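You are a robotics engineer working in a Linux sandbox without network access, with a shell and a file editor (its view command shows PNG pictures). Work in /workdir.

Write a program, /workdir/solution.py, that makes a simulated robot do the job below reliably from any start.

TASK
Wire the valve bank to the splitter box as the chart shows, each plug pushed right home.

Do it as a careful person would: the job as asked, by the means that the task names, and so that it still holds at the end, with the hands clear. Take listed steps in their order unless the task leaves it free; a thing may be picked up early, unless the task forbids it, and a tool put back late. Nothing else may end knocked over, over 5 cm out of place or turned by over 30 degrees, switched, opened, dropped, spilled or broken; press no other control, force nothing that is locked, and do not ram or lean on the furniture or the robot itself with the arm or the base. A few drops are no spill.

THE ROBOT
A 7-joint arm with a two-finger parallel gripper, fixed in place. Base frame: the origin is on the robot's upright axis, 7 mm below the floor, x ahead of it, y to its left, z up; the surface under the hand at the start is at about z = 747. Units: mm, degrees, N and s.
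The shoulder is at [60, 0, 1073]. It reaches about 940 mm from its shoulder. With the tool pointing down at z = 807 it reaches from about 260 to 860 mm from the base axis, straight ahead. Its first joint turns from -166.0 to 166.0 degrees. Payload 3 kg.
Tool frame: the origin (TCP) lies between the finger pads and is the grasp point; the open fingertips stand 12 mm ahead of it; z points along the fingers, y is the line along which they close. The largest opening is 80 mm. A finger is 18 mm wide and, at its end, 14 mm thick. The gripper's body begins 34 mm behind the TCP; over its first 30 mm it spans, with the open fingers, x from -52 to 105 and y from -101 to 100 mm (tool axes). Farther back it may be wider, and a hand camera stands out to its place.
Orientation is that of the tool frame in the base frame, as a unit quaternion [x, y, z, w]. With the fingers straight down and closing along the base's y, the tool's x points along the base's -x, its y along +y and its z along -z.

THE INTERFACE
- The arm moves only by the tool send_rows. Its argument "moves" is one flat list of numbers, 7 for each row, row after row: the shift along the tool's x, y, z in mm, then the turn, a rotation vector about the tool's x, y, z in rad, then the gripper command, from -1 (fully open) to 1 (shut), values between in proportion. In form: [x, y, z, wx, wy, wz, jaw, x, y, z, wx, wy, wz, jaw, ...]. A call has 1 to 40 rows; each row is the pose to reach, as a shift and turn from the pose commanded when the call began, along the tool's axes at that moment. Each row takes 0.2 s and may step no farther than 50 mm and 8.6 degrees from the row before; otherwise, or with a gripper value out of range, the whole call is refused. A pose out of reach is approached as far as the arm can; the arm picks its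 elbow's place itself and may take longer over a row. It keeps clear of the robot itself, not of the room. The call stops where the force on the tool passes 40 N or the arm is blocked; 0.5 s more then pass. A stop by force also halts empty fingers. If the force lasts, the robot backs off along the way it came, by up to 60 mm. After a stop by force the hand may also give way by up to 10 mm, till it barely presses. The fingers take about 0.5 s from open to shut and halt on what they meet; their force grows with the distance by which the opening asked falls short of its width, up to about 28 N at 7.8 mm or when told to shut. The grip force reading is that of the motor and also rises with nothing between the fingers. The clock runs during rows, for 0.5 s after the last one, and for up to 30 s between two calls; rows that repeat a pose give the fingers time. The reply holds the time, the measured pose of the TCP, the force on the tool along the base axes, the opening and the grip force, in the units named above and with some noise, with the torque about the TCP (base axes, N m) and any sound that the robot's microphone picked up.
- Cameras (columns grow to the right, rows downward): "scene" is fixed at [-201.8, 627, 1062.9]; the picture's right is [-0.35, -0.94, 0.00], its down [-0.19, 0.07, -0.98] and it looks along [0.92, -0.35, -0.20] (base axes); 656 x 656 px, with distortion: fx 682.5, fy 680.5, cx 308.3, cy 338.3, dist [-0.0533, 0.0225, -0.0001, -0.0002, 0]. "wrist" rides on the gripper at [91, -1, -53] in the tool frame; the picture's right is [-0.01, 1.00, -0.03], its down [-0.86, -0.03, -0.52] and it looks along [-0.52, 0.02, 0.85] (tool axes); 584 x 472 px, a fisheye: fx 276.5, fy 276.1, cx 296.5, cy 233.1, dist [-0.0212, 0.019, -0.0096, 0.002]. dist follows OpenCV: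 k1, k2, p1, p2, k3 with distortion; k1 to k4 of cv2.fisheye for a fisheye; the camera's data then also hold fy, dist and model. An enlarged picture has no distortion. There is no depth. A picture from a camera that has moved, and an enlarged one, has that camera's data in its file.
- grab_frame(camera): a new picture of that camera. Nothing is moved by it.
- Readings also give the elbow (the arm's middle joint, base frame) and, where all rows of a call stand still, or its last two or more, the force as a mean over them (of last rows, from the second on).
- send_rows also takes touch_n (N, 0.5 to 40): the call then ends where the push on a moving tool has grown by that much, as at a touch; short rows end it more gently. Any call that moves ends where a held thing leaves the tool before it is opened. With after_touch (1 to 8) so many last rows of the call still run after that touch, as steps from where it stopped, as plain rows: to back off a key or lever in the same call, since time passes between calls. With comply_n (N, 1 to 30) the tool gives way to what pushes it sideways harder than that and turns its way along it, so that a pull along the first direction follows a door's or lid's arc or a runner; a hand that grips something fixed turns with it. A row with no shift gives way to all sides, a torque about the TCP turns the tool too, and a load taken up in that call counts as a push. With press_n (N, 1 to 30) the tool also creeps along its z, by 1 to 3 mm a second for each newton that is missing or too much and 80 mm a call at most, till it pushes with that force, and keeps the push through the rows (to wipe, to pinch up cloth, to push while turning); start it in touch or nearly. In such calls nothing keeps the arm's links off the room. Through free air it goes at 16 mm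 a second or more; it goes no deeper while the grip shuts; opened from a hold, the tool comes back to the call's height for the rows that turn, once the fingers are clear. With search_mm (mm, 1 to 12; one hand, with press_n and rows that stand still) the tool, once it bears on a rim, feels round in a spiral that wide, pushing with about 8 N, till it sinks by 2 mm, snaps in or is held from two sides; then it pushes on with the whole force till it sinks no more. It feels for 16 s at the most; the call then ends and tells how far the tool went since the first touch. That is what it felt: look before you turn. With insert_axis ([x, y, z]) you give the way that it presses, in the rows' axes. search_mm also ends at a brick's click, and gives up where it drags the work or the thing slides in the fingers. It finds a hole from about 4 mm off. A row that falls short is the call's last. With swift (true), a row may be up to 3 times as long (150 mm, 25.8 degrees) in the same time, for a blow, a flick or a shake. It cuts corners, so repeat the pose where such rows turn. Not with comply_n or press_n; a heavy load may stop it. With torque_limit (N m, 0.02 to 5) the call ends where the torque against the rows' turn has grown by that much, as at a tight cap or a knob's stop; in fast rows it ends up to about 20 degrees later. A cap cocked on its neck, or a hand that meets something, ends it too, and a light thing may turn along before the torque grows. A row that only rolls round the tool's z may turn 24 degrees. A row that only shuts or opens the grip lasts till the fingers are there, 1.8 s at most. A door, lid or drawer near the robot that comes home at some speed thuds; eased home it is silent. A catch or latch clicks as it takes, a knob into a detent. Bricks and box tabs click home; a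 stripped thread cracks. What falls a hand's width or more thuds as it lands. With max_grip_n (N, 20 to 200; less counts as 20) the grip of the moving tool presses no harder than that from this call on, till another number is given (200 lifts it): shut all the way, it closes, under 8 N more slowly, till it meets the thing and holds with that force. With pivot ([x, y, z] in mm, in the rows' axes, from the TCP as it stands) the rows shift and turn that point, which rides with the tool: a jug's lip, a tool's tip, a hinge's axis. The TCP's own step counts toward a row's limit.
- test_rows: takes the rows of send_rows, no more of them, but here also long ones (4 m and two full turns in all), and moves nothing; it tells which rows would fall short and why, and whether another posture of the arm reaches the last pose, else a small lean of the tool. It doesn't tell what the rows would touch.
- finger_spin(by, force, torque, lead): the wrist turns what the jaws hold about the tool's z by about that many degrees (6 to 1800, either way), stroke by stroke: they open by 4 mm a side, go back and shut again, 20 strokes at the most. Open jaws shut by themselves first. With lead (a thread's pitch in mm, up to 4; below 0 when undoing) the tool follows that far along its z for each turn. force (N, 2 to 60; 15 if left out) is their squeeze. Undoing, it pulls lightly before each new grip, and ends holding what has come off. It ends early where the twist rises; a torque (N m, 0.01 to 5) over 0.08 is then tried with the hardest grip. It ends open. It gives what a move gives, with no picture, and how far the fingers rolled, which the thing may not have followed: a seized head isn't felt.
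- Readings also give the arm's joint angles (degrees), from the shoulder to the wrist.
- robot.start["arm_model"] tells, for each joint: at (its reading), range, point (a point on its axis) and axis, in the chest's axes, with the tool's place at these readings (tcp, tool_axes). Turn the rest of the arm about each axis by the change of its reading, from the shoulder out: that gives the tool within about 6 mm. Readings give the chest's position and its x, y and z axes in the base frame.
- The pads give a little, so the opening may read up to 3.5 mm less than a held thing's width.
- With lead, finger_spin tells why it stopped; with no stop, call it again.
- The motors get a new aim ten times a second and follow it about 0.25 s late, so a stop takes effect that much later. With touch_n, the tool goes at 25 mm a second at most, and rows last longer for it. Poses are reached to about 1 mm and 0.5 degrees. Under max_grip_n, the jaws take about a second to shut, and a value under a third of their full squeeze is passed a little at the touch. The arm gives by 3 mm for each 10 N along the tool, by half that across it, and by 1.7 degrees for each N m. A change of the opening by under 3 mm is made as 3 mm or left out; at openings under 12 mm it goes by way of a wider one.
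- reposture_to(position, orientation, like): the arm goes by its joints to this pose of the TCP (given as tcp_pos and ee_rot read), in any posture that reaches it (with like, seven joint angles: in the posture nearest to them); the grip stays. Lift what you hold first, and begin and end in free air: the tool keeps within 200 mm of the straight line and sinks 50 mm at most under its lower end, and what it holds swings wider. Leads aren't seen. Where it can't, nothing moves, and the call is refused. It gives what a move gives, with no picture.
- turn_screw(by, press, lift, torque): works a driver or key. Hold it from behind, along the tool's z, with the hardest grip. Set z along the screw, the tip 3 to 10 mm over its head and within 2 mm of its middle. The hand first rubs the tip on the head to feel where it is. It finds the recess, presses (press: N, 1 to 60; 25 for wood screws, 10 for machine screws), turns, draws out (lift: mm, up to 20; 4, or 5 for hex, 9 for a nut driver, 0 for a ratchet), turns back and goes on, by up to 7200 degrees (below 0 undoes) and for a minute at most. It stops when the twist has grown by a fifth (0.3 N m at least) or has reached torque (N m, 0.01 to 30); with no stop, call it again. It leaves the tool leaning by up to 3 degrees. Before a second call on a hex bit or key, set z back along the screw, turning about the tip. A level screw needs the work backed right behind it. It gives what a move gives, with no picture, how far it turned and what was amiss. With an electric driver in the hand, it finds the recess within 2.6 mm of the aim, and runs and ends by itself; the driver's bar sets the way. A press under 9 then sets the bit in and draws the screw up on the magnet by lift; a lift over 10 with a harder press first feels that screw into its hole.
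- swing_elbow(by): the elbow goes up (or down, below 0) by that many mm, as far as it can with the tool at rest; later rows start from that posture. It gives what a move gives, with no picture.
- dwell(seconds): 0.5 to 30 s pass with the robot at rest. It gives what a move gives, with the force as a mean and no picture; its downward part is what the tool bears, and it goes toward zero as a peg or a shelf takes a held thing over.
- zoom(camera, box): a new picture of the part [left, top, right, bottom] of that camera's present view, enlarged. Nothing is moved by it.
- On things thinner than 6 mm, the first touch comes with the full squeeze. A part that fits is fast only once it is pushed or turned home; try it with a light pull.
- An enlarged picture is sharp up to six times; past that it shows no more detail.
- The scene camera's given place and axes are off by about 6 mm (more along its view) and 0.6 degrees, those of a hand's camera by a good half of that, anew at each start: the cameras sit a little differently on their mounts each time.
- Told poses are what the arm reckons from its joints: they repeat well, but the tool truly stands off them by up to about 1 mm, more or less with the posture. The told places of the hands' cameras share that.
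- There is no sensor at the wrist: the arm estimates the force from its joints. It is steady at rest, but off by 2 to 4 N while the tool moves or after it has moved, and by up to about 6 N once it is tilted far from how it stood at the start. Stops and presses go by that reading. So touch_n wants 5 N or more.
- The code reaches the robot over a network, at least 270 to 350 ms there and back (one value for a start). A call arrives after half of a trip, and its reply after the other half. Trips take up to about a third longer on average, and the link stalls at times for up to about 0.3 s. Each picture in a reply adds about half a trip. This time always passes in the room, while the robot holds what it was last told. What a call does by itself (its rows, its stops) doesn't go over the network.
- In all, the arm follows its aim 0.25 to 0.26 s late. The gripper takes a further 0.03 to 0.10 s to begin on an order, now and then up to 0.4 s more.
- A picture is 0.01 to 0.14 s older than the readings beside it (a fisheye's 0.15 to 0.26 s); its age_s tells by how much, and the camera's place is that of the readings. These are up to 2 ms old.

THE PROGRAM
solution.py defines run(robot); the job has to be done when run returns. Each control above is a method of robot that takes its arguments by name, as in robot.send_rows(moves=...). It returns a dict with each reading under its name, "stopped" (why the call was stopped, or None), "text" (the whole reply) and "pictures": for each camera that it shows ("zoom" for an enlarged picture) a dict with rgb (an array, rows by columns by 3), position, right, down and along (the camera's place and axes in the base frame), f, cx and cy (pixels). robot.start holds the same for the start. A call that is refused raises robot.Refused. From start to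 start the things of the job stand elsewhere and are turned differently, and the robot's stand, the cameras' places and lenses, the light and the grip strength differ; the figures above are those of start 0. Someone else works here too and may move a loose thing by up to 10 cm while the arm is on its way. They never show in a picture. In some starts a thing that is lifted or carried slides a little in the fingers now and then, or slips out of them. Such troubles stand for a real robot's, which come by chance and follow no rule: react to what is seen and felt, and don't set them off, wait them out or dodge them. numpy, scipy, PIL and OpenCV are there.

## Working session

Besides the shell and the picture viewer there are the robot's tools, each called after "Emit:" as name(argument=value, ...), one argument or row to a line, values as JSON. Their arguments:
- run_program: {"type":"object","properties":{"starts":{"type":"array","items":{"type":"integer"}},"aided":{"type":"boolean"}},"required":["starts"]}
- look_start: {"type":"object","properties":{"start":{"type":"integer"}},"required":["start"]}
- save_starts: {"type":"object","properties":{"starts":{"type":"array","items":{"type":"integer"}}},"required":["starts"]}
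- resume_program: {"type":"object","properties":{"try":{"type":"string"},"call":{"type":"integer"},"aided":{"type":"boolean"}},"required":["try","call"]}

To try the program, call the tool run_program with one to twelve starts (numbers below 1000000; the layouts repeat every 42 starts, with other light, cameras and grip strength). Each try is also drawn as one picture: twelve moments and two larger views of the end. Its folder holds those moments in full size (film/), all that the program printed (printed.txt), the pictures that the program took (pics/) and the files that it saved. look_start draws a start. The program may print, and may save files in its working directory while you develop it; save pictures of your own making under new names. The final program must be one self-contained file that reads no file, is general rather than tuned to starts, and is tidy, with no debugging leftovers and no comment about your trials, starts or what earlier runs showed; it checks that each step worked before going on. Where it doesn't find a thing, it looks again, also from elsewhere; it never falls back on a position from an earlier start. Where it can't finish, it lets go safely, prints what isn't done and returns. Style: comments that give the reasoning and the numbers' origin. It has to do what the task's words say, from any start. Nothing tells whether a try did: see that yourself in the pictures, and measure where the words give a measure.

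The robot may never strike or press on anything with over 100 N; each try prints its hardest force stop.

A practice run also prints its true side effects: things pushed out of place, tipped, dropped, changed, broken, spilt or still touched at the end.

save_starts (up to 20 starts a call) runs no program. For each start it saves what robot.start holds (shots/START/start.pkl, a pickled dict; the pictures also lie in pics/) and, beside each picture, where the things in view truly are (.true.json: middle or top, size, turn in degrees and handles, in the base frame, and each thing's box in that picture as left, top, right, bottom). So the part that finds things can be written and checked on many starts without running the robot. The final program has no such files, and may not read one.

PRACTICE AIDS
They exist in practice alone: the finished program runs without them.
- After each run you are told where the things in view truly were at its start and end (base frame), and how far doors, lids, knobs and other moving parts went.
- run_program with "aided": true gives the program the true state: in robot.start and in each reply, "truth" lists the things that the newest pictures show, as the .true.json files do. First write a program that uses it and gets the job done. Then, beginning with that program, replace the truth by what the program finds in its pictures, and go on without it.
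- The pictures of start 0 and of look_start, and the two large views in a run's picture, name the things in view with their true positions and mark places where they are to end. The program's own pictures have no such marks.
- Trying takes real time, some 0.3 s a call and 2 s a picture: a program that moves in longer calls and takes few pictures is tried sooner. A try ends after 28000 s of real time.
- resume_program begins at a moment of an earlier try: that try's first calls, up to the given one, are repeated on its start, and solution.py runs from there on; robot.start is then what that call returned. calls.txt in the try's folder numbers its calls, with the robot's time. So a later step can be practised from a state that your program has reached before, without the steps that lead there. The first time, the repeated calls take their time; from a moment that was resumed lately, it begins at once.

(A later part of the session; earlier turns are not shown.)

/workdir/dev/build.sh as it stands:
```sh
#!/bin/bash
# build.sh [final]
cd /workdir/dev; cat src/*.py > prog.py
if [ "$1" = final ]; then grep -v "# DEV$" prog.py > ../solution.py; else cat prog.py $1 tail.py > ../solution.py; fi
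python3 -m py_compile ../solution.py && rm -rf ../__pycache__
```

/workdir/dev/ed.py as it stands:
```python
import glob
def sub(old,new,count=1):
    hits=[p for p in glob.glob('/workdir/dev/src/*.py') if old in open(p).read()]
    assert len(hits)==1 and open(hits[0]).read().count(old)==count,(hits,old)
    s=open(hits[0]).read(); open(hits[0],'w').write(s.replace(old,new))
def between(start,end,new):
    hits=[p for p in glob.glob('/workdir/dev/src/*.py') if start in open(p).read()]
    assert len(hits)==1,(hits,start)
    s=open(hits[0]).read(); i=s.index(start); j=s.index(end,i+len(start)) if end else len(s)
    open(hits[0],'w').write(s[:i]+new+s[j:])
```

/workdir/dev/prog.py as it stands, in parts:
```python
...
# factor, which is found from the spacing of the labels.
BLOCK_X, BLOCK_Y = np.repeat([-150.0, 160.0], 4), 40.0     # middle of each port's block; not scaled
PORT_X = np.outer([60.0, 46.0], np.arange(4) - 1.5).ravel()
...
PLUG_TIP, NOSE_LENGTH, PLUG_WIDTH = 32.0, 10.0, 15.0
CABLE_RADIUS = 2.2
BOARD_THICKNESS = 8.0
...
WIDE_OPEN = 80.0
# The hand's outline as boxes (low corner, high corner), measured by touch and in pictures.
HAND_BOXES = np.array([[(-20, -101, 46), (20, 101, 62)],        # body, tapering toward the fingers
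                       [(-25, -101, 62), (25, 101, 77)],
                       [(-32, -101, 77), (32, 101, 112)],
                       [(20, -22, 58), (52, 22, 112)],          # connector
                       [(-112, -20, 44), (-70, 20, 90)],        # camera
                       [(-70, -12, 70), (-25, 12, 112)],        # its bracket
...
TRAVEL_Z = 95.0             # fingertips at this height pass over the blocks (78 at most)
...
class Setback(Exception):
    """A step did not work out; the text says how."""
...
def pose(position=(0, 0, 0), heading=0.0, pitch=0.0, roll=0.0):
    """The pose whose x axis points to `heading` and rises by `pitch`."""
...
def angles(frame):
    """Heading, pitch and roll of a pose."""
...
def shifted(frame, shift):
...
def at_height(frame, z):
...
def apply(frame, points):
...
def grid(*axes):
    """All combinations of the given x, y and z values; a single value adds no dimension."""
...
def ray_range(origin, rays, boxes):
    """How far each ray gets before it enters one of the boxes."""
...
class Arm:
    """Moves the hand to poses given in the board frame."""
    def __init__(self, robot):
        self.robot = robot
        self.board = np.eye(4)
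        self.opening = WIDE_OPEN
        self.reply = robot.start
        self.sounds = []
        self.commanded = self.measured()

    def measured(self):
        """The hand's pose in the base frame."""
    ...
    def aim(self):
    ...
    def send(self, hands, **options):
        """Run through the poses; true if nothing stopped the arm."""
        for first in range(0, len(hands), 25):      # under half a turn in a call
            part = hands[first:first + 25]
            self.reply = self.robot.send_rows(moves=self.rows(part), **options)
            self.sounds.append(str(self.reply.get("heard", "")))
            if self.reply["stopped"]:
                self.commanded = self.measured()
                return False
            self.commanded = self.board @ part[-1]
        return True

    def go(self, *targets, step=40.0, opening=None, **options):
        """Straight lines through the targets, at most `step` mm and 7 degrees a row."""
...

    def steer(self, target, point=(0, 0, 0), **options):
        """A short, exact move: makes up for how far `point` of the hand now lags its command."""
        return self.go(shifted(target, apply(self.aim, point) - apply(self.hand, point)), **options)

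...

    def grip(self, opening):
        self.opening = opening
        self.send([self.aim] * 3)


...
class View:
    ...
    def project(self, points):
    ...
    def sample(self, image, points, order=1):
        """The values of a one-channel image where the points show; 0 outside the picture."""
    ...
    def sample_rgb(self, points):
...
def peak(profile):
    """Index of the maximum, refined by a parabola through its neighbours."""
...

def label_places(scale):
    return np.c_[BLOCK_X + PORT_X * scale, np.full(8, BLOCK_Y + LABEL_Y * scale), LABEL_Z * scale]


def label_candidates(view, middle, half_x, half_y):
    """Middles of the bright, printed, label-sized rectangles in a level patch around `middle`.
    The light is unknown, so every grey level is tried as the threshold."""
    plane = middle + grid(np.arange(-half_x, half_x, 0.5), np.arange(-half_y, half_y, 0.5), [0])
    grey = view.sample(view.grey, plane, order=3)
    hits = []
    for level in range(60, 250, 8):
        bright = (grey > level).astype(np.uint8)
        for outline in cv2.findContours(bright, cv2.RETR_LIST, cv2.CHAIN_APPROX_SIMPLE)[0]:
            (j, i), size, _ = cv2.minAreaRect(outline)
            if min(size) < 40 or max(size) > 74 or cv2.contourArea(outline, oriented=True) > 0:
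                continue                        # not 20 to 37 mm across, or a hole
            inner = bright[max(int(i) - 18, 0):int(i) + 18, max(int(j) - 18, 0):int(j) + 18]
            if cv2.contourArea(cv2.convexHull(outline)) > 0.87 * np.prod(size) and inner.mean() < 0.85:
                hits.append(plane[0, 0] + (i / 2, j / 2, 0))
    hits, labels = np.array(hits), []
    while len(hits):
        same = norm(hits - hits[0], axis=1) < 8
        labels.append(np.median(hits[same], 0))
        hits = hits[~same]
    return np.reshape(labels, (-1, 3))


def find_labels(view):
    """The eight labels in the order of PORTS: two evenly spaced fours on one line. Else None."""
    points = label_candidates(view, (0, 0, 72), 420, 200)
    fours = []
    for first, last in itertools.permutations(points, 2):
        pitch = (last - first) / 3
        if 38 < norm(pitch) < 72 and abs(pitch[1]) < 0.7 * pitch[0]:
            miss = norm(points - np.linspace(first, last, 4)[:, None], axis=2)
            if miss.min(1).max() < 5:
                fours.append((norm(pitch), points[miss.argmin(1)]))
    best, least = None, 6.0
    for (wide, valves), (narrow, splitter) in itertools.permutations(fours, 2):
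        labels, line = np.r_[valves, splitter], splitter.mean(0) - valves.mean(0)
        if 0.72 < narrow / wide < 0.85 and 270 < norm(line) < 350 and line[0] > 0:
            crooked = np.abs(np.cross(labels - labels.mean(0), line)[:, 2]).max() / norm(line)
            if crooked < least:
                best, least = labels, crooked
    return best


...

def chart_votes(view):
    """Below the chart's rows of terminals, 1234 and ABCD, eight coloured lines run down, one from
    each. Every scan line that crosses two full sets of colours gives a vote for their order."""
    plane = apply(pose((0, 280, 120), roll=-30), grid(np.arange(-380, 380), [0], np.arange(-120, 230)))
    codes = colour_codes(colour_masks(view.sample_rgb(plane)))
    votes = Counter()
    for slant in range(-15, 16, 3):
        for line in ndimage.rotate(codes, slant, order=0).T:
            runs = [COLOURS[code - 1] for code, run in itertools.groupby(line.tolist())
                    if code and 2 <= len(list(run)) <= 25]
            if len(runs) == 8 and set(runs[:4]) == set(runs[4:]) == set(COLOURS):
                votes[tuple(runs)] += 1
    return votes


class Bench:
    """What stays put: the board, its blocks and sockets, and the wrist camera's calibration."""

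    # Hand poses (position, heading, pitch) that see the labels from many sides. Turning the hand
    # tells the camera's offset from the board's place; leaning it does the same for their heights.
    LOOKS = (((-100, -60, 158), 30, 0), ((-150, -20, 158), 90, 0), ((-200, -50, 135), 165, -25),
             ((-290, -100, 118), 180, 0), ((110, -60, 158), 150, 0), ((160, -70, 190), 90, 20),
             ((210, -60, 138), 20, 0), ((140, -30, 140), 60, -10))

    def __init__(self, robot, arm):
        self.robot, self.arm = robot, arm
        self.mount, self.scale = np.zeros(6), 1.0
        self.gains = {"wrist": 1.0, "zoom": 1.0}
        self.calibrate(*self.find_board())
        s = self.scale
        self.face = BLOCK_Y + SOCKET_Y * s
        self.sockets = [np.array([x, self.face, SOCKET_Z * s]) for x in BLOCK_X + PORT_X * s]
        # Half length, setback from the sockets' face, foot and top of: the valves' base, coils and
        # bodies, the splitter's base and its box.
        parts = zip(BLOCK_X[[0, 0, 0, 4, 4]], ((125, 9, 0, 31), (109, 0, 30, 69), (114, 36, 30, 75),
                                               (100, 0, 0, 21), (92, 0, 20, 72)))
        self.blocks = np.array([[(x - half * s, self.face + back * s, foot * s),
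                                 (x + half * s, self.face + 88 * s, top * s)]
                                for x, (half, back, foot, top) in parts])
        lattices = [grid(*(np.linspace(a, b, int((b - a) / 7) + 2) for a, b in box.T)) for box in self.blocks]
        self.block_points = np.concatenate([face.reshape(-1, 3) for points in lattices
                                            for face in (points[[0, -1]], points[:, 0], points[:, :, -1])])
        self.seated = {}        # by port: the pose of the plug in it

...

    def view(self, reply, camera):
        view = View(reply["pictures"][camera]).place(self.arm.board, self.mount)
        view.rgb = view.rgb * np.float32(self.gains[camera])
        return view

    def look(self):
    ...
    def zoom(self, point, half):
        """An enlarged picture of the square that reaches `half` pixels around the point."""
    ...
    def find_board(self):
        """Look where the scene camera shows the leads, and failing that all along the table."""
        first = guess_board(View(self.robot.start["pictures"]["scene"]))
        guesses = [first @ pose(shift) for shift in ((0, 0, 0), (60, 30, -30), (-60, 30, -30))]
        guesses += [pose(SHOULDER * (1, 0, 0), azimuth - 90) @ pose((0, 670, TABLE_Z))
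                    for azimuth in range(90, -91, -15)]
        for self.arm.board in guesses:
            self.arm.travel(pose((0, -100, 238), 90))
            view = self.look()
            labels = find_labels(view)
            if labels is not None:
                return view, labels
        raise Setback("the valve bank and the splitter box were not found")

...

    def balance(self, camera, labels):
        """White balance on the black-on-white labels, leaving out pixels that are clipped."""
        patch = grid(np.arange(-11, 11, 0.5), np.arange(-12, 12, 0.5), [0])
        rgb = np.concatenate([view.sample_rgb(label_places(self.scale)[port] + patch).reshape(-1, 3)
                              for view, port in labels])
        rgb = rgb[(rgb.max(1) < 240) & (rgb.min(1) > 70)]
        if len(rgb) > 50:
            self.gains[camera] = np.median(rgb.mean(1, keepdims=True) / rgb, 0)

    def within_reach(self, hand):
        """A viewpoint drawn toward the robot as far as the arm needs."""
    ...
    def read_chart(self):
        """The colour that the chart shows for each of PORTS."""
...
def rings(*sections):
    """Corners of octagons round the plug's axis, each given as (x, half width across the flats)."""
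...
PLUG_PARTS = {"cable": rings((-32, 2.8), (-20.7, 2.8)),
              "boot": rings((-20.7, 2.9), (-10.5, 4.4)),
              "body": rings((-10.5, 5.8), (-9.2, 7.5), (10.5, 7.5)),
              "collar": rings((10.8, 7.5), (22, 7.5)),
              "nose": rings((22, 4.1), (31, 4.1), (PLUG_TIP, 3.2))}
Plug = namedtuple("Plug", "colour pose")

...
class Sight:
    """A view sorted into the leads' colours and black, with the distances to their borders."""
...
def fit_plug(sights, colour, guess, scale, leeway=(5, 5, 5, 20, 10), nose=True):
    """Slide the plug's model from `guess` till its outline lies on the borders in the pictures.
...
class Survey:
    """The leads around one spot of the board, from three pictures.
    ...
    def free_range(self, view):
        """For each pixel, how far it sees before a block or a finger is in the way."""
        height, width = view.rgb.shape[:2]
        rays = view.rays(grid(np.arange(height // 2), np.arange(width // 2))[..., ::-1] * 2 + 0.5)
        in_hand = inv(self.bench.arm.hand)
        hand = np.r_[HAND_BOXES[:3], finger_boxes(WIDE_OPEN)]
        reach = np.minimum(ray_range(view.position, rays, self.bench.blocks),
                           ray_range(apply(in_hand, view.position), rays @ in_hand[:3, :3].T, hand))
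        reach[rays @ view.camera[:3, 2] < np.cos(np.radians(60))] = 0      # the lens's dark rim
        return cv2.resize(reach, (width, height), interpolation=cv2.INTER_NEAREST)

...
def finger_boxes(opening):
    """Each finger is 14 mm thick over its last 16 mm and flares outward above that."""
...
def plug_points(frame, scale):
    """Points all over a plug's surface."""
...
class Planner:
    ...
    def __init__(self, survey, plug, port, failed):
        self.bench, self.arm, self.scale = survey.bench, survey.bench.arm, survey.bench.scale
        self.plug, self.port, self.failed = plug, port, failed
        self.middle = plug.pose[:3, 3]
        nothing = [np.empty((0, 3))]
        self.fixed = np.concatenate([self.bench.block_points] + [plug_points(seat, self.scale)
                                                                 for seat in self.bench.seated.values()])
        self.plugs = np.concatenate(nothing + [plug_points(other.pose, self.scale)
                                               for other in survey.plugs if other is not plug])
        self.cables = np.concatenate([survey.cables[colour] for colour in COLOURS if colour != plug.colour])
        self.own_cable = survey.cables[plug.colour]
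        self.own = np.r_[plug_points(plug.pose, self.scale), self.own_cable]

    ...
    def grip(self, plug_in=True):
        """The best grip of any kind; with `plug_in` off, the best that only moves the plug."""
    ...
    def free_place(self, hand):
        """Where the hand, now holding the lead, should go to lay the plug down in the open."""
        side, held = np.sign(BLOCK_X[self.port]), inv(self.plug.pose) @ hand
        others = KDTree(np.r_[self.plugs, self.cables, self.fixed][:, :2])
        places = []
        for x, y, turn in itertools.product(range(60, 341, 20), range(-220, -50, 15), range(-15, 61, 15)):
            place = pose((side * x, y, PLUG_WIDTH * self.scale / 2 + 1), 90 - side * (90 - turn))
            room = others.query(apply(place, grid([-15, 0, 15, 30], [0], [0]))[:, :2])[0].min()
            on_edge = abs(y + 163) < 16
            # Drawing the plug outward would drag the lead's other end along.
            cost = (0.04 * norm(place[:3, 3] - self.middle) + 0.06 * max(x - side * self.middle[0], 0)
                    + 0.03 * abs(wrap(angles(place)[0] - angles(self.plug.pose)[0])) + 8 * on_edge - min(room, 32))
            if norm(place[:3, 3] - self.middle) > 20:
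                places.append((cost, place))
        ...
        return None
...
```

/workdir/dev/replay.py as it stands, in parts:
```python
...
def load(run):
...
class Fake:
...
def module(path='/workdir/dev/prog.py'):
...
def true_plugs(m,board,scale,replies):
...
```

View /tmp/m.png

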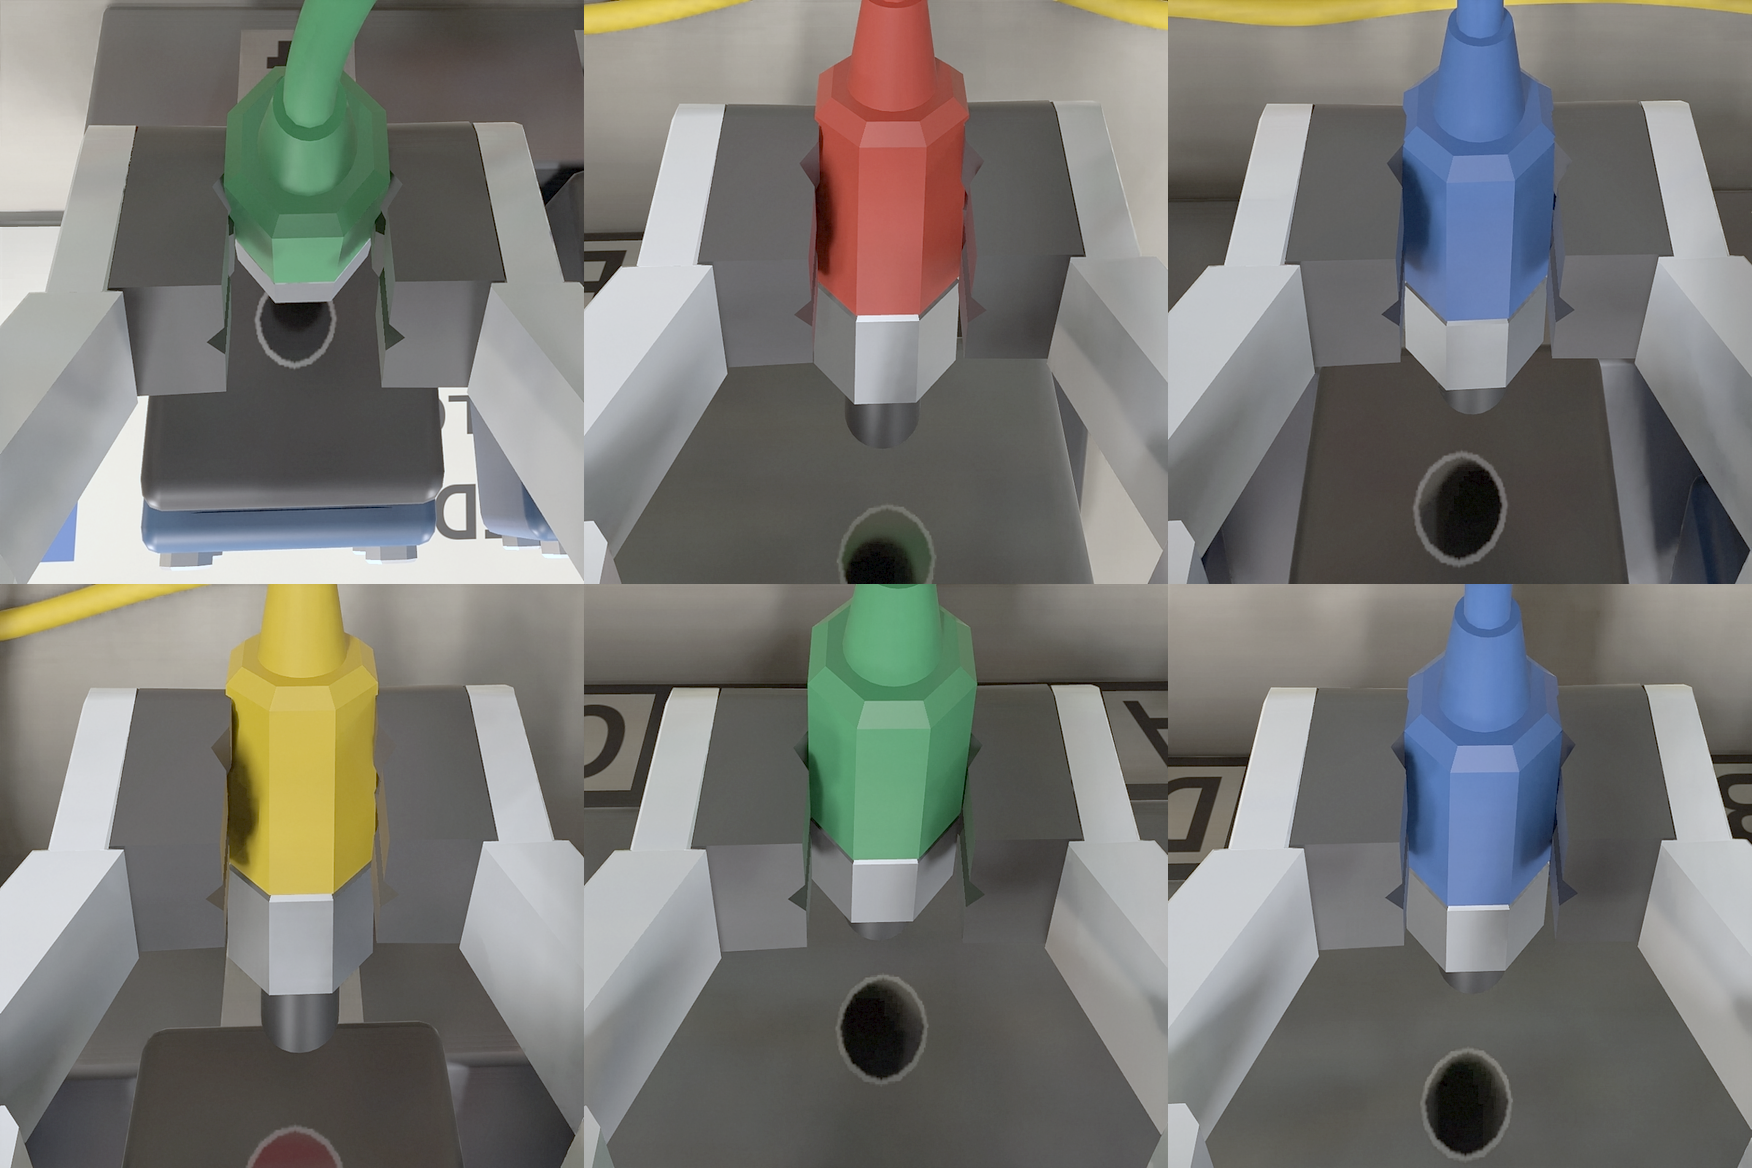

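```bash
cd /workdir/dev; cat > t5.py <<'E'
from replay import *
m=module(); K=pickle.load(open('/tmp/inhand.pkl','rb'))
ims=[]
for i in (2,5):
    v,c,g,s=K[i]
    g=m.pose(g[:3,3],m.angles(g)[0],m.angles(g)[1]+0.7)@m.pose((0.7,0,0.5))
    f,sh=m.fit_plug([m.Sight(v)],c,g,s,leeway=(3,1,0.01,0.3,0.02),nose=False)
    print(c,sh,(np.linalg.inv(g)@f)[:3,3],m.angles(np.linalg.inv(g)@f))
    k=2
    im=cv2.resize(np.clip(255*(v.rgb/255)**0.6,0,255).astype(np.uint8),None,fx=k,fy=k,interpolation=cv2.INTER_CUBIC)
    P=lambda X:np.round((v.project(m.apply(f,X*s))+.5)*k-.5).astype(np.int32)
    for n,p in m.PLUG_PARTS.items():
        for r in p.reshape(-1,8,3): cv2.polylines(im,[P(r)],True,(255,255,0) if n!='nose' else (0,255,255),1)
    ims.append(im[:1000,300:900])
cv2.imwrite('/tmp/m.png',np.hstack(ims)[...,::-1])
E
python3 t5.py
```

```text
red 0.958904109589041 [ 0.04  0.53 -0.  ] [-0.1 -0.   0. ]
green 0.9014084507042254 [ 0.58  0.63 -0.  ] [-0.08 -0.    0.  ]
```

View /tmp/m.png

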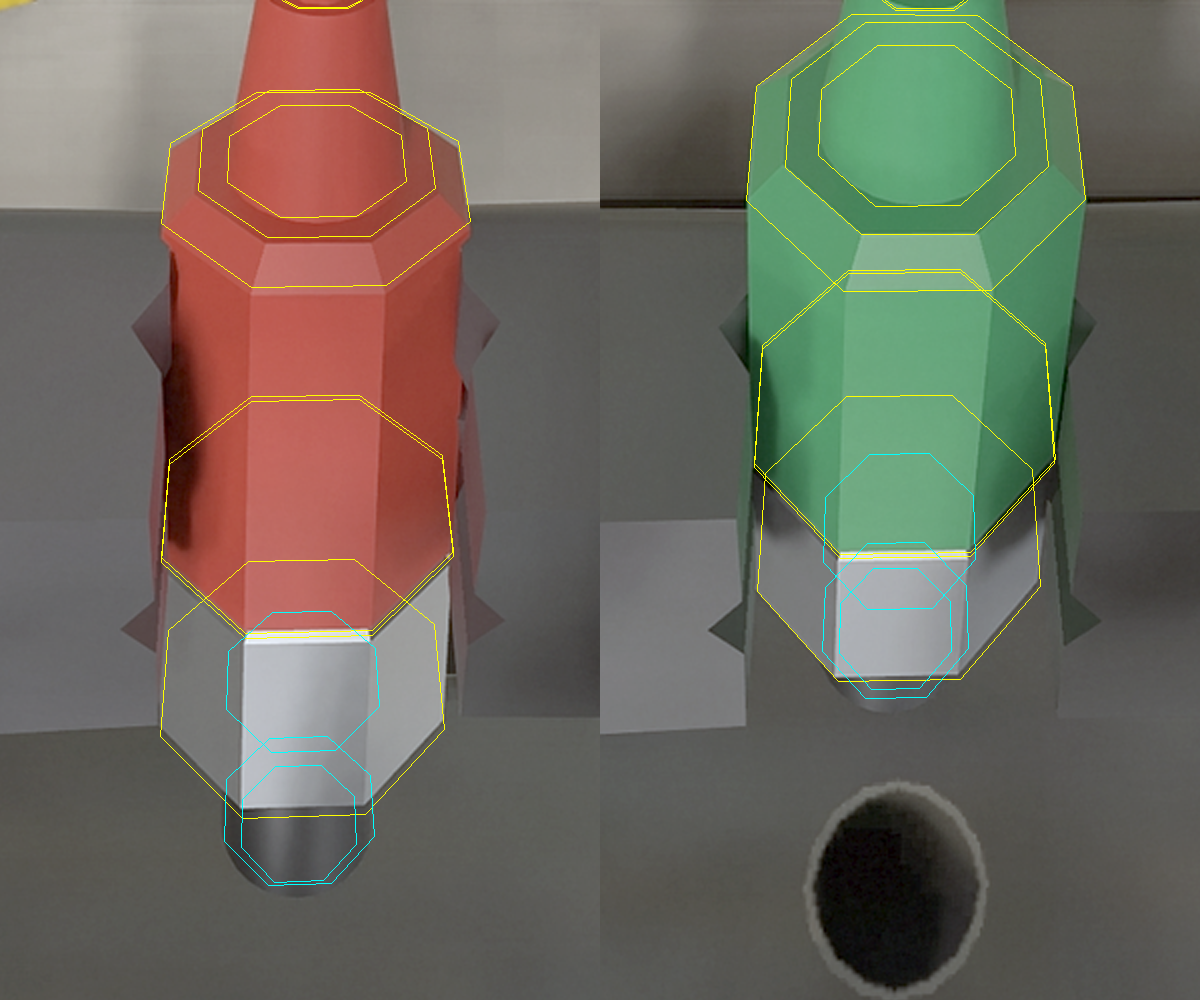

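```bash
cd /workdir/dev; cat > t5.py <<'E'
from replay import *
m=module(); K=pickle.load(open('/tmp/inhand.pkl','rb'))
import matplotlib; matplotlib.use('Agg'); import matplotlib.pyplot as plt
fig,ax=plt.subplots(3,3,figsize=(15,9))
for i,(v,c,g,s) in enumerate(K):
    g0=g
    g=m.pose(g[:3,3],m.angles(g)[0],m.angles(g)[1]+0.7)@m.pose((0.7,0,0.5))
    f,sh=m.fit_plug([m.Sight(v)],c,g,s,leeway=(3,1,0.01,0.3,0.02),nose=False)
    xs=np.arange(-14,30,0.05)
    pr=v.sample_rgb(m.apply(f,m.grid(xs,np.arange(-2,2.1,.25),[7.5])*s)).mean(1)
    gr=np.linalg.norm(m.ndimage.gaussian_filter1d(pr,3,order=1,axis=0),axis=1)
    out=[]
    for a,b in ((-10.2,-8),(9,10.9),(19,23)):
        k=(xs>a)&(xs<b); out.append(xs[k][0]+.05*m.peak(gr[k]))
    x2=np.arange(30.5,35,.05); p2=v.sample(v.grey,m.apply(f,m.grid(x2,np.arange(-1,1.1,.25),[4.15])*s)).mean(1)
    out.append(x2[0]+.05*m.peak(np.abs(m.ndimage.gaussian_filter1d(p2,3,order=1))))
    e=m.apply(np.linalg.inv(f),v.position)
    print(c,round(sh,2),(np.linalg.inv(g)@f)[:3,3],np.array(out),'view',np.degrees(np.arctan2(e[2],-e[0])).round())
    a=ax.flat[i]
    for k,cc in enumerate('rgb'): a.plot(xs,pr[:,k],cc)
plt.tight_layout(); plt.savefig('/tmp/m.png',dpi=70)
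E
python3 t5.py; grep "DO\|option" ../runs/012_start27/notes.txt | head -32 | grep -B1 "DO yellow plug for port D straight\|DO red plug for port 1"
```

```text
[280]   option yellow plug for port D [294. -60.   7.] [ 3. -0.] 0.0 ('straight', np.float64(0.4), array([  3., -10.]))
[280] DO yellow plug for port D straight
[324]   option red plug for port 1 [-311.  -80.    6.] [-177.   -0.] 0.0 ('straight', np.float64(0.0), array([-177.,   -5.]))
[324] DO red plug for port 1 straight
--
[377]   option yellow plug for port D [ 301. -138.    7.] [11. -0.] 0.01 ('straight', np.float64(0.0), array([11., -5.]))
[377] DO yellow plug for port D straightTraceback (most recent call last):
  File "/workdir/dev/t5.py", line 3, in <module>
    import matplotlib; matplotlib.use('Agg'); import matplotlib.pyplot as plt
    ^^^^^^^^^^^^^^^^^
ModuleNotFoundError: No module named 'matplotlib'
```

```bash
cd /workdir/dev; sed -i '/matplotlib/d;/plt\./d;/ax.flat/d;/a.plot/d' t5.py; python3 t5.py
```

```text
green 1.0 [-0.21  0.59 -0.  ] [-9.33  9.91 21.15 34.37] view 15.0
green 0.98 [-1.78 -0.49 -0.  ] [-9.85  9.05 19.   34.22] view 16.0
red 0.96 [ 0.04  0.53 -0.  ] [-8.76 10.37 21.36 31.78] view 49.0
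blue 1.0 [-0.79  0.5  -0.  ] [-9.14 10.14 21.32 32.12] view 38.0
yellow 0.93 [-0.1   0.25 -0.  ] [-8.96 10.51 21.73 32.4 ] view 54.0
green 0.9 [ 0.58  0.63 -0.  ] [-9.25 10.25 21.53 32.3 ] view 35.0
blue 1.0 [-0.22  0.03 -0.  ] [-8.78 10.06 20.89 31.29] view 38.0
yellow 0.99 [-0.41  0.21 -0.  ] [-8.48 10.5  21.4  31.83] view 43.0
red 1.0 [ 0.31  0.33 -0.  ] [-8.84 10.33 21.37 31.9 ] view 39.0
```

```bash
cd /workdir/dev; cat > moved.py <<'E'
import sys,pickle,glob,numpy as np
for d in sorted(glob.glob('/workdir/runs/'+sys.argv[1]+'*')):
    try: L=pickle.load(open(d+'/log.pkl','rb'))
    except Exception as e: print(d,'no log'); continue
    seen={}
    for i,e in enumerate(L):
        r=e[2] if isinstance(e,tuple) and len(e)==3 else e
        if not isinstance(r,dict): continue
        for t in r.get('truth',[]) or []:
            c=np.array(t.get('centre',t.get('top',[0,0,0]))); l=seen.setdefault(t['name'],[])
            if all(np.linalg.norm(c-x[1])>8 for x in l): l.append((i,c))
    print(d.split('/')[-1],len(L),{k:[x[0] for x in v] for k,v in seen.items() if len(v)>(2 if 'plug' in k else 1)})
print(seen.keys())
E
python3 moved.py 011; python3 moved.py 005; ls ../runs/005_start1; ls -la --time-style=full-iso ../runs/012_start27 ../runs/011_start25| head -30; tail -3 ../runs/012_start27/calls.txt | cut -c1-150
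```

```text
011_start12 39 {}
011_start13 39 {}
011_start17 39 {}
011_start18 39 {}
011_start24 39 {}
011_start25 39 {}
011_start4 39 {}
011_start5 39 {}
dict_keys(['yellow lead', 'yellow plug', 'red lead', 'red plug', 'green lead', 'green plug', 'blue lead', 'blue plug', 'wiring board', 'splitter box', 'valve bank', 'wiring chart'])
005_start0 13 {}
005_start1 13 {}
005_start10 13 {}
005_start12 13 {}
005_start18 13 {}
005_start22 13 {}
005_start24 13 {}
005_start27 13 {}
005_start5 13 {}
dict_keys([])
calls.txt
film
film.png
log.pkl
pics
printed.txt
solution.py
../runs/011_start25:
total 1284
drwxr-xr-x  4 agent agent    4096 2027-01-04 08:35:09.890568302 +0000 .
drwxr-xr-x 27 agent agent    4096 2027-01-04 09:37:38.722726421 +0000 ..
-rw-r--r--  1 agent agent     751 1970-01-01 00:00:00.000000000 +0000 calls.txt
drwxr-xr-x  2 agent agent    4096 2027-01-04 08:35:09.882568302 +0000 film
-rw-r--r--  1 agent agent 1116672 1970-01-01 00:00:00.000000000 +0000 film.png
-rw-r--r--  1 agent agent  136254 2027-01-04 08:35:02.912906438 +0000 log.pkl
-rw-r--r--  1 agent agent    1103 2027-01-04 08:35:02.910568007 +0000 notes.txt
drwxr-xr-x  2 agent agent    4096 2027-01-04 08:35:01.225556721 +0000 pics
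-rw-r--r--  1 agent agent      10 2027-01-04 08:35:02.912906438 +0000 printed.txt
-rw-r--r--  1 agent agent   25926 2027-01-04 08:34:03.302719892 +0000 solution.py

../runs/012_start27:
total 5160
drwxr-xr-x  4 agent agent    4096 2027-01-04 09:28:43.298703838 +0000 .
drwxr-xr-x 27 agent agent    4096 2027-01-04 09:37:38.722726421 +0000 ..
-rw-r--r--  1 agent agent   23312 1970-01-01 00:00:00.000000000 +0000 calls.txt
drwxr-xr-x  2 agent agent    4096 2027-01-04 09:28:42.962703824 +0000 film
-rw-r--r--  1 agent agent 1151086 1970-01-01 00:00:00.000000000 +0000 film.png
-rw-r--r--  1 agent agent 3962579 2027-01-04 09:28:04.766702213 +0000 log.pkl
-rw-r--r--  1 agent agent   26234 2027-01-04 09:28:04.691328782 +0000 notes.txt
drwxr-xr-x  2 agent agent   24576 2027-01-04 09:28:01.689511945 +0000 pics
-rw-r--r--  1 agent agent     478 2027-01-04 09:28:04.770702213 +0000 printed.txt
-rw-r--r--  1 agent agent   63828 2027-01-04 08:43:36.776472652 +0000 solution.py
1034 1568.1 s grab_frame
1035 1570.2 s send_rows
1036 1571.4 s send_rows
```

```bash
cd /workdir/dev; cat > t6.py <<'E'
from replay import *
from numpy.linalg import inv
m=module(); L=pickle.load(open('/workdir/runs/012_start27/log.pkl','rb'))
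R=m.Rotation
def T(r):
    t=np.eye(4); t[:3,:3]=R.from_quat(r['ee_rot']).as_matrix(); t[:3,3]=r['tcp_pos']; return t
for gp,gr in ((0,0),(1,1),(.5,.5),(.3,.3),(.3,.15),(.15,.15),(.15,.05)):
  C=T(L[0][2]); E=[]; 
  for i,(n,k,r) in enumerate(L[:360]):
    if n!='send_rows': continue
    mv=np.reshape(k['moves'],(-1,7))[-1]; S=np.eye(4); S[:3,3]=mv[:3]; S[:3,:3]=R.from_rotvec(mv[3:6]).as_matrix()
    C=C@S; M=T(r)
    if r['stopped']: C=M; print('stop',i); continue
    D=inv(C)@M; rv=R.from_matrix(D[:3,:3]).as_rotvec()
    if np.linalg.norm(r['ft_force'])<2.5:
        E.append(np.r_[i,np.linalg.norm(mv[:3]),(M-C)[:3,3],np.degrees(rv)])
        B=np.eye(4); B[:3,3]=D[:3,3]*gp; B[:3,:3]=R.from_rotvec(rv*gr).as_matrix(); C=C@B
  E=np.array(E); s=E[:,1]<30
  print(gp,gr,'small rms',np.sqrt((E[s,2:]**2).mean(0)),'big',np.sqrt((E[~s,2:]**2).mean(0)))
  if gp==0: print(E[::8])
print(L[70][2]['ee_rot'],L[70][2]['tcp_pos'])
E
python3 t6.py
```

```text
0 0 small rms [0.59 0.87 0.75 0.13 0.19 0.15] big [0.44 0.62 0.46 0.12 0.15 0.17]
[[  1.   321.57  -0.16   0.09  -1.    -0.08   0.08  -0.08]
 [ 17.    76.21   0.07  -0.55   0.07  -0.11   0.19   0.12]
 [ 33.    18.19   0.19  -0.35  -0.18  -0.09   0.     0.28]
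 [ 47.    17.07  -0.01  -0.27  -0.57  -0.08   0.15  -0.14]
 [ 71.    46.07   0.51  -0.84  -0.66  -0.17   0.06  -0.18]
 [ 84.    18.07   0.81  -0.17  -0.79   0.03   0.27   0.14]
 [ 93.     2.63   0.2   -1.49  -0.62  -0.01   0.3   -0.16]
 [122.   155.9    0.64  -0.68   0.05   0.06  -0.06  -0.06]
 [132.     4.49   0.73  -0.81   0.09  -0.25  -0.01   0.11]
 [158.   132.04   0.44  -0.54   0.16  -0.14   0.02  -0.04]
 [169.     9.55   0.11  -0.62   0.03  -0.07  -0.06  -0.07]
 [194.   360.77   0.15  -0.31  -0.13   0.23   0.18   0.25]
 [206.   199.52   0.52   0.1    0.29   0.09   0.01   0.16]
 [232.    48.14   0.2   -0.05  -0.19   0.16   0.02  -0.25]
 [245.    18.29   0.43  -0.45   0.37  -0.22  -0.01  -0.03]
 [254.     2.6    0.62  -1.46  -0.52  -0.17   0.06  -0.07]
 [283.    58.59   0.67  -0.75  -0.02   0.04  -0.27  -0.04]
 [292.     2.81   0.52  -0.73  -0.65  -0.22   0.08   0.1 ]
 [325.    92.04   0.21  -0.83  -0.51  -0.     0.08  -0.34]
 [335.     3.63   0.37  -0.73  -0.75   0.07   0.28   0.03]
 [358.   134.72  -0.17   0.11   0.41  -0.16  -0.24  -0.22]]
1 1 small rms [0.47 0.67 0.54 0.08 0.12 0.1 ] big [0.57 0.68 0.67 0.17 0.22 0.21]
0.5 0.5 small rms [0.44 0.62 0.52 0.09 0.13 0.11] big [0.44 0.52 0.54 0.15 0.19 0.18]
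0.3 0.3 small rms [0.44 0.61 0.53 0.1  0.14 0.12] big [0.39 0.46 0.49 0.14 0.17 0.18]
0.3 0.15 small rms [0.44 0.61 0.53 0.11 0.15 0.13] big [0.37 0.43 0.48 0.14 0.16 0.17]
0.15 0.15 small rms [0.44 0.6  0.55 0.11 0.15 0.13] big [0.34 0.43 0.45 0.14 0.16 0.17]
0.15 0.05 small rms [0.44 0.6  0.55 0.11 0.16 0.15] big [0.33 0.38 0.44 0.13 0.14 0.17]
[-0.692, 0.704, 0.111, 0.115] [151.6, 600.6, 800.1]
```

```bash
cd /workdir/dev; cp -r src src_v1; cat > /tmp/e.py <<'E'
from ed import *
between('BLOCK_X, BLOCK_Y = np.repeat','CABLE_RADIUS','''BLOCK_PLACES = ((-150.0, 40.0, 0.0), (160.0, 40.0, 0.0))     # valve bank, splitter box; not scaled
PORT_SPACING = (60.0, 46.0)
LABEL_Y, LABEL_Z, LABEL_SIZE = -25.0, (68.6, 72.0), (26.5, 28.8)
SOCKET_Y, SOCKET_Z = -44.8, 49.6
# Boxes (low corner, high corner): the valves' base, coils and bodies; the splitter's base and box.
BLOCK_BOXES = (np.array([[(-125, -36, 0), (125, 43, 31)], [(-109, -45, 30), (109, 43, 69)],
                         [(-114, -9, 30), (114, 43, 75)]]),
               np.array([[(-100, -45, 0), (100, 43, 21)], [(-92, -45, 20), (92, 43, 72)]]))
PLUG_TIP, COLLAR_END, PLUG_WIDTH = 32.0, 21.4, 15.0
''')
sub("The hand's outline as boxes (low corner, high corner), measured","The hand's outline as boxes, measured")
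sub('''        self.commanded = self.measured()

    def measured''','''        self.commanded, self.checks = self.measured(), 1

    def measured''')
sub('''            if self.reply["stopped"]:
                self.commanded = self.measured()
''','''            if self.reply["stopped"] or "press_n" in options:
                self.commanded, self.checks = self.measured(), 0
''')
between('    def steer(','    def grip(','''    def glide(self, *targets, **options):
        """A move that ends in free air. There the hand stands within 0.5 mm of its command, so the
        mean over the last five such stops keeps the tracked command true."""
        if not self.go(*targets, **options):
            return False
        self.checks = min(self.checks + 1, 5)
        error = inv(self.commanded) @ self.measured()
        self.commanded = self.commanded @ pose(error[:3, 3] / self.checks, *angles(error) / self.checks)
        return True

    def travel(self, target, opening=None):
        """Bring the empty hand to a pose by way of the travel height."""
        if self.aim[2, 3] < TRAVEL_Z - 2:
            self.glide(at_height(self.aim, TRAVEL_Z), step=25)
        return self.glide(target, opening=opening)

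''')
between('def label_places(scale)','def label_candidates','')
sub('''def label_candidates(view, middle, half_x, half_y):
    """Middles of the bright, printed, label-sized rectangles in a level patch around `middle`.''','''def label_candidates(view, middle, half_x, half_y):
    """Middles of the bright, printed, label-sized rectangles in a level patch round `middle`.''')
between('def find_labels(view)','def chart_votes','''def label_rows(points):
    """Every four of the points that are evenly spaced on a line from left to right."""
    rows = []
    for first, last in itertools.permutations(points, 2):
        step = (last - first) / 3
        if 38 < norm(step) < 72 and abs(step[1]) < step[0]:
            miss = norm(points - np.linspace(first, last, 4)[:, None], axis=2)
            if miss.min(1).max() < 5:
                rows.append(points[miss.argmin(1)])
    return rows


def row_spacing(row):
    return norm(row[3] - row[0]) / 3


def row_pose(row):
    """The middle and the direction of the best line through four labels."""
    x, y, _ = np.array([-3, -1, 1, 3]) @ row
    return pose(row.mean(0), np.degrees(np.arctan2(y, x)))


def find_labels(view):
    """The valves' and the splitter's row of labels, told apart by their spacing; else None."""
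    pairs = []
    for valves, splitter in itertools.permutations(label_rows(label_candidates(view, (0, 0, 72), 420, 200)), 2):
        miss = norm(apply(inv(row_pose(valves)), splitter.mean(0)) - np.diff(BLOCK_PLACES, axis=0))
        if 0.72 < row_spacing(splitter) / row_spacing(valves) < 0.85 and miss < 150:
            pairs.append((miss, valves, splitter))
    return min(pairs, key=lambda pair: pair[0])[1:] if pairs else None


def label_middle(view, label, scale):
    """The middle of the label expected at this pose, from its four edges; None if it isn't clear."""
    place = label[:3, 3]
    near = [point for point in label_candidates(view, place, 30, 30) if norm(point - place) < 10]
    too_slanted = (view.position - place)[2] < 0.55 * norm(view.position - place)
    if too_slanted or not near:
        return None
    label, offsets, grey = shifted(label, near[0] - place), np.arange(-3, 3.01, 0.1), view.grey
    for axis, size in enumerate(LABEL_SIZE):
        strip = grid(size * scale / 2 + offsets, np.arange(-11, 11.1, 0.5), [0])
        edges = []
        for heading in (90 * axis, 90 * axis + 180):
            profile = view.sample(grey, apply(label @ pose(heading=heading), strip)).mean(1)
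            fall = -ndimage.gaussian_filter1d(profile, 5, order=1, mode="nearest")
            edges.append(offsets[0] + 0.1 * peak(fall))
        if abs(sum(edges)) > 2.5:
            return None
        label = shifted(label, label[:3, axis] * (edges[0] - edges[1]) / 2)
    return label[:3, 3]


''')
between('class Bench:','    # Hand poses (pos','''class Bench:
    """The board, the two blocks that stand loose on it, and the wrist camera's calibration."""

''')
between('''        self.calibrate(*self.find_board())''','    def view(','''        self.blocks = [pose(place) for place in BLOCK_PLACES]
        self.seated = set()     # ports
        if not any(self.calibrate(*self.find_board()) for _ in range(3)):
            raise Setback("the labels were not seen well enough to measure the board")

    def over_port(self, port, y, z):
        block, index = divmod(port, 4)
        return self.blocks[block] @ pose(np.array([(index - 1.5) * PORT_SPACING[block], y, z]) * self.scale)

    def label(self, port):
        return self.over_port(port, LABEL_Y, LABEL_Z[port // 4])

    def seat(self, port):
        """The pose of a plug that is home: its nose in the socket, its collar on the face."""
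        return self.over_port(port, SOCKET_Y - COLLAR_END, SOCKET_Z) @ pose(heading=90)

    def block_points(self):
        """Points at most 7 mm apart on the blocks' ends, fronts and tops."""
        faces = []
        for block, boxes in zip(self.blocks, BLOCK_BOXES):
            for box in boxes * self.scale:
                points = apply(block, grid(*(np.linspace(a, b, int((b - a) / 7) + 2) for a, b in box.T)))
                faces += [face.reshape(-1, 3) for face in (points[[0, -1]], points[:, 0], points[:, :, -1])]
        return np.concatenate(faces)

''')
between('''            labels = find_labels(view)''','    def balance(','''            rows = find_labels(view)
            if rows:
                return view, rows
        raise Setback("the valve bank and the splitter box were not found")

    def block_under(self, row):
        return at_height(row_pose(row) @ pose((0, -LABEL_Y * self.scale, 0)), 0)

    def calibrate(self, overview, rows):
        """Fit the board's pose, the parts' scale and the camera's mount to sightings of the labels;
        true if enough of these agree."""
        sightings = [(overview, port, pixel) for port, pixel in enumerate(overview.project(np.concatenate(rows)))]
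        change = self.block_under(rows[0]) @ inv(self.blocks[0])
        self.arm.board, self.blocks[1] = self.arm.board @ change, inv(change) @ self.block_under(rows[1])
        self.adjust(sightings)
        for position, heading, pitch in self.LOOKS:
            self.arm.travel(self.within_reach(pose(position, heading, pitch)))
            view = self.look()
            for port in range(8):
                middle = label_middle(view, self.label(port), self.scale)
                if middle is not None:
                    sightings.append((view, port, view.project(middle)))
            misses = self.adjust(sightings)
        print("calibrated", len(misses), np.sum(misses < 1), self.mount.round(2), round(self.scale, 3), self.blocks[1][:2, 3].round(1), angles(self.blocks[1])[0].round(2))  # DEV
        self.balance("wrist", [sighting[:2] for sighting in sightings])
        close = self.zoom(self.label(5)[:3, 3], 150)
        self.balance("zoom", [(close, port) for port in range(4, 8)])
        return np.sum(misses < 1.0) >= 20

    def adjust(self, sightings):
        """Bundle adjustment; returns by how many pixels it misses each sighting."""
        def residuals(x):
            self.arm.board, self.scale, self.mount = pose(x[:3], x[3]), x[4], x[5:11]
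            self.blocks[1] = pose(BLOCK_PLACES[1]) @ pose((x[11], x[12], 0), x[13])
            for view in {sighting[0] for sighting in sightings}:
                view.place(self.arm.board, self.mount)
            places = [self.label(port)[:3, 3] for port in range(8)]
            misses = [view.project(places[port]) - pixel for view, port, pixel in sightings]
            # Edges are good to half a pixel, and the mount is said to be good to 3 mm and 0.35
            # degrees. The splitter is in its place unless many sightings say otherwise.
            return np.r_[np.ravel(misses) / 0.5, x[5:] / (3, 3, 3, 0.35, 0.35, 0.35, 0.3, 0.3, 0.1)]

        start = np.r_[self.arm.board[:3, 3], angles(self.arm.board)[0], self.scale, self.mount,
                      (self.blocks[1][:3, 3] - BLOCK_PLACES[1])[:2], angles(self.blocks[1])[0]]
        best = least_squares(residuals, start, loss="soft_l1", x_scale="jac").x
        return norm(residuals(best)[:-9].reshape(-1, 2), axis=1) * 0.5

    def locate(self, block):
        """Measure anew where a block stands, as it creeps under each push and may be moved by
        someone. Returns the view, which also shows the plugs in it."""
        ports = range(4 * block, 4 * block + 4)
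        for viewpoint in ((0, -30, 115), (0, -90, 230), (0, -20, 135), (0, -140, 260), (0, -40, 150)):
            self.arm.travel(self.within_reach(self.blocks[block] @ pose(viewpoint, 90)), WIDE_OPEN)
            view = self.look()
            middle = apply(self.blocks[block], np.array([0, LABEL_Y, LABEL_Z[block]]) * self.scale)
            for row in label_rows(label_candidates(view, middle, 230, 150)):
                if abs(row_spacing(row) - PORT_SPACING[block] * self.scale) < 2:
                    self.blocks[block] = self.block_under(row)
                    row = [label_middle(view, self.label(port), self.scale) for port in ports]
                    if viewpoint[2] < 200 and all(point is not None for point in row):
                        self.blocks[block] = self.block_under(np.array(row))
                        print("  block", block, (self.blocks[block][:3, 3] - BLOCK_PLACES[block])[:2].round(1), angles(self.blocks[block])[0].round(2))  # DEV
                        return view
        raise Setback(f"the {('valve bank', 'splitter box')[block]} was not seen clearly")

''')
sub("view.sample_rgb(label_places(self.scale)[port] + patch)","view.sample_rgb(apply(self.label(port), patch))")
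sub("self.gains[camera] = np.median(","self.gains[camera] = self.gains[camera] * np.median(")
between('''              "boot": rings''','Plug = named','''              "boot": rings((-20.7, 2.9), (-10.4, 4.4)),
              "body": rings((-10.4, 5.8), (-9, 7.5), (10.3, 7.5)),
              "collar": rings((10.6, 7.5), (COLLAR_END, 7.5)),
              "nose": rings((COLLAR_END, 4.1), (PLUG_TIP, 4.0))}
''')
between('''        in_hand = inv(self.bench.arm.hand)''','        reach[rays @','''        solids = [(block, boxes * self.bench.scale) for block, boxes in zip(self.bench.blocks, BLOCK_BOXES)]
        solids.append((self.bench.arm.hand, np.r_[HAND_BOXES[:3], finger_boxes(WIDE_OPEN)]))
        reach = np.min([ray_range(apply(inv(frame), view.position), rays @ frame[:3, :3], boxes)
                        for frame, boxes in solids], 0)
''')
between('''        self.fixed = np.concatenate([self.bench.block_points]''','        self.plugs = np','''        self.fixed = np.concatenate([self.bench.block_points()] + [plug_points(self.bench.seat(other), self.scale)
                                                                   for other in self.bench.seated])
''')
sub("side, held = np.sign(BLOCK_X[self.port]), inv","side, held = side_of(self.port), inv")
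sub('''class Bench:''','''def side_of(port):
    """-1 for the valves' ports, 1 for the splitter's."""
    return 2 * (port // 4) - 1


class Bench:''')
E
python3 /tmp/e.py 2>&1 || PYTHONPATH=. python3 /tmp/e.py; ./build.sh
cat > t2.py <<'E'
from replay import *; from numpy.linalg import inv
m=module(); E=[]
for s in map(int,sys.argv[1:]):
    L=load(f'011_start{s}'); R=Fake(L); arm=m.Arm(R); b=m.Bench(R,arm); ch=b.read_chart()
    for x in (-255,255):
        i0=R.i; S=m.Survey(b,x); T=true_plugs(m,arm.board,b.scale,[l[2] for l in L[i0:R.i+1]])
        for p in S.plugs:
            t=min((f for c,f in T if c==p.colour),key=lambda f:np.linalg.norm((f-p.pose)[:3,3]))
            if abs(t[2,3]-7.5)<1.5 and abs(m.angles(t)[1])<.7: E.append(np.r_[(inv(t)@p.pose)[:3,3],p.pose[2,3]-7.5*b.scale,m.angles(inv(t)@p.pose)[:2]])
E=np.array(E); print(len(E),E.mean(0),E.std(0),E.min(0),E.max(0))
E
python3 t2.py 4 5 12 13 17 18 24 25
cat > t5.py <<'E'
from replay import *; from numpy.linalg import inv
m=module(); K=pickle.load(open('/tmp/inhand.pkl','rb'))
def miss(v,f,s):
    zs=np.arange(-3,3.01,.05)
    pr=np.log(v.sample(v.rgb.min(-1),m.apply(f,m.grid([m.COLLAR_END],np.arange(-2,2.1,.25),7.5+zs)*s)).mean(0)+10)
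    fall=-m.ndimage.gaussian_filter1d(pr,3,order=1)
    return (zs[0]+.05*m.peak(fall)),fall.max()*7.5
for i,(v,c,g,s) in enumerate(K):
    if i==1: continue
    g=m.pose(g[:3,3],m.angles(g)[0],m.angles(g)[1]+0.7)@m.pose((0.7,0,0.5)); o=[c]
    for lw in ((3,1,0.01,0.3,0.02),(3,1,3,.3,5),(1,1,.3,.3,1)):
        f,sh=m.fit_plug([m.Sight(v)],c,g,s,leeway=lw,nose=False); d,ct=miss(v,f,s)
        f=f@m.pose(pitch=np.degrees(d/m.COLLAR_END))
        o+=['|',round(d,2),round(ct,1),m.apply(inv(g)@f,(32,0,0))-(32,0,0),m.angles(inv(g)@f)[1].round(1)]
    print(*o)
E
python3 t5.py
```

```text
Traceback (most recent call last):
  File "/tmp/e.py", line 1, in <module>
    from ed import *
ModuleNotFoundError: No module named 'ed'
calibrated 39 39 [-3.05  2.38  5.72 -0.24 -0.06 -0.16] 1.023 [159.8  40. ] -0.01
calibrated 38 38 [-1.58  3.93 -2.45 -0.25  0.51 -0.04] 0.95 [159.9  39.9] 0.02
calibrated 38 38 [ 3.76 -0.04 -2.38 -0.1   0.11 -0.38] 0.972 [160.2  40.1] 0.02
calibrated 39 39 [-0.35  0.19  1.83  0.3   0.19 -0.13] 0.994 [160.1  40. ] 0.02
calibrated 39 39 [ 0.04  2.04  1.85 -0.16 -0.25  0.26] 1.047 [159.8  39.9] 0.01
calibrated 39 39 [ 0.88  1.43 -6.6  -0.05  0.15 -0.29] 1.002 [159.9  39.9] 0.02
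calibrated 37 37 [-0.58 -0.05 -0.65 -0.54  0.03  0.02] 0.947 [159.9  40. ] 0.0
calibrated 39 39 [-2.1  -2.    0.74  0.05  0.15  0.47] 0.941 [159.9  39.9] 0.02
56 [-0.75  0.06 -0.36 -0.68  0.21 -2.25] [0.79 0.55 0.73 0.44 0.76 1.36] [-2.86 -1.15 -1.6  -1.49 -1.19 -4.82] [1.17 1.75 0.88 0.46 2.86 0.94]
green | 0.02 2.2 [-0.3   0.66  0.03] 0.1 | -0.01 2.2 [ 0.46  0.69 -0.02] 0.4 | 0.06 2.2 [0.11 0.68 0.  ] 0.2
red | -0.1 0.7 [ 0.13  0.48 -0.15] -0.3 | -0.41 0.7 [0.35 0.49 0.01] 0.6 | -0.12 0.7 [ 0.13  0.48 -0.12] -0.2
blue | -0.14 0.7 [-0.6   0.56 -0.2 ] -0.4 | -0.11 0.7 [ 0.79  0.69 -0.71] 0.7 | 0.01 0.7 [-0.22  0.6  -0.43] -0.3
yellow | 0.24 0.7 [-0.02  0.34  0.35] 0.6 | -0.33 0.7 [-0.1   0.34  0.85] 1.4 | 0.07 0.7 [-0.11  0.35  0.54] 0.8
green | 0.06 0.8 [0.61 0.58 0.09] 0.2 | 0.19 0.8 [0.51 0.57 0.04] -0.1 | 0.08 0.8 [0.54 0.58 0.11] 0.1
blue | -0.35 0.7 [-0.06 -0.03 -0.53] -0.9 | -0.12 0.7 [ 0.65 -0.04 -0.89] -0.7 | -0.16 0.7 [ 0.21 -0.04 -0.72] -1.0
yellow | -0.14 0.5 [-0.17  0.18 -0.21] -0.4 | -0.06 0.5 [ 0.6   0.22 -0.65] -0.1 | -0.04 0.5 [ 0.09  0.2  -0.43] -0.5
red | -0.06 0.6 [ 0.4   0.47 -0.09] -0.2 | 0.04 0.6 [ 0.39  0.48 -0.13] -0.3 | -0.03 0.6 [ 0.38  0.47 -0.09] -0.2
```

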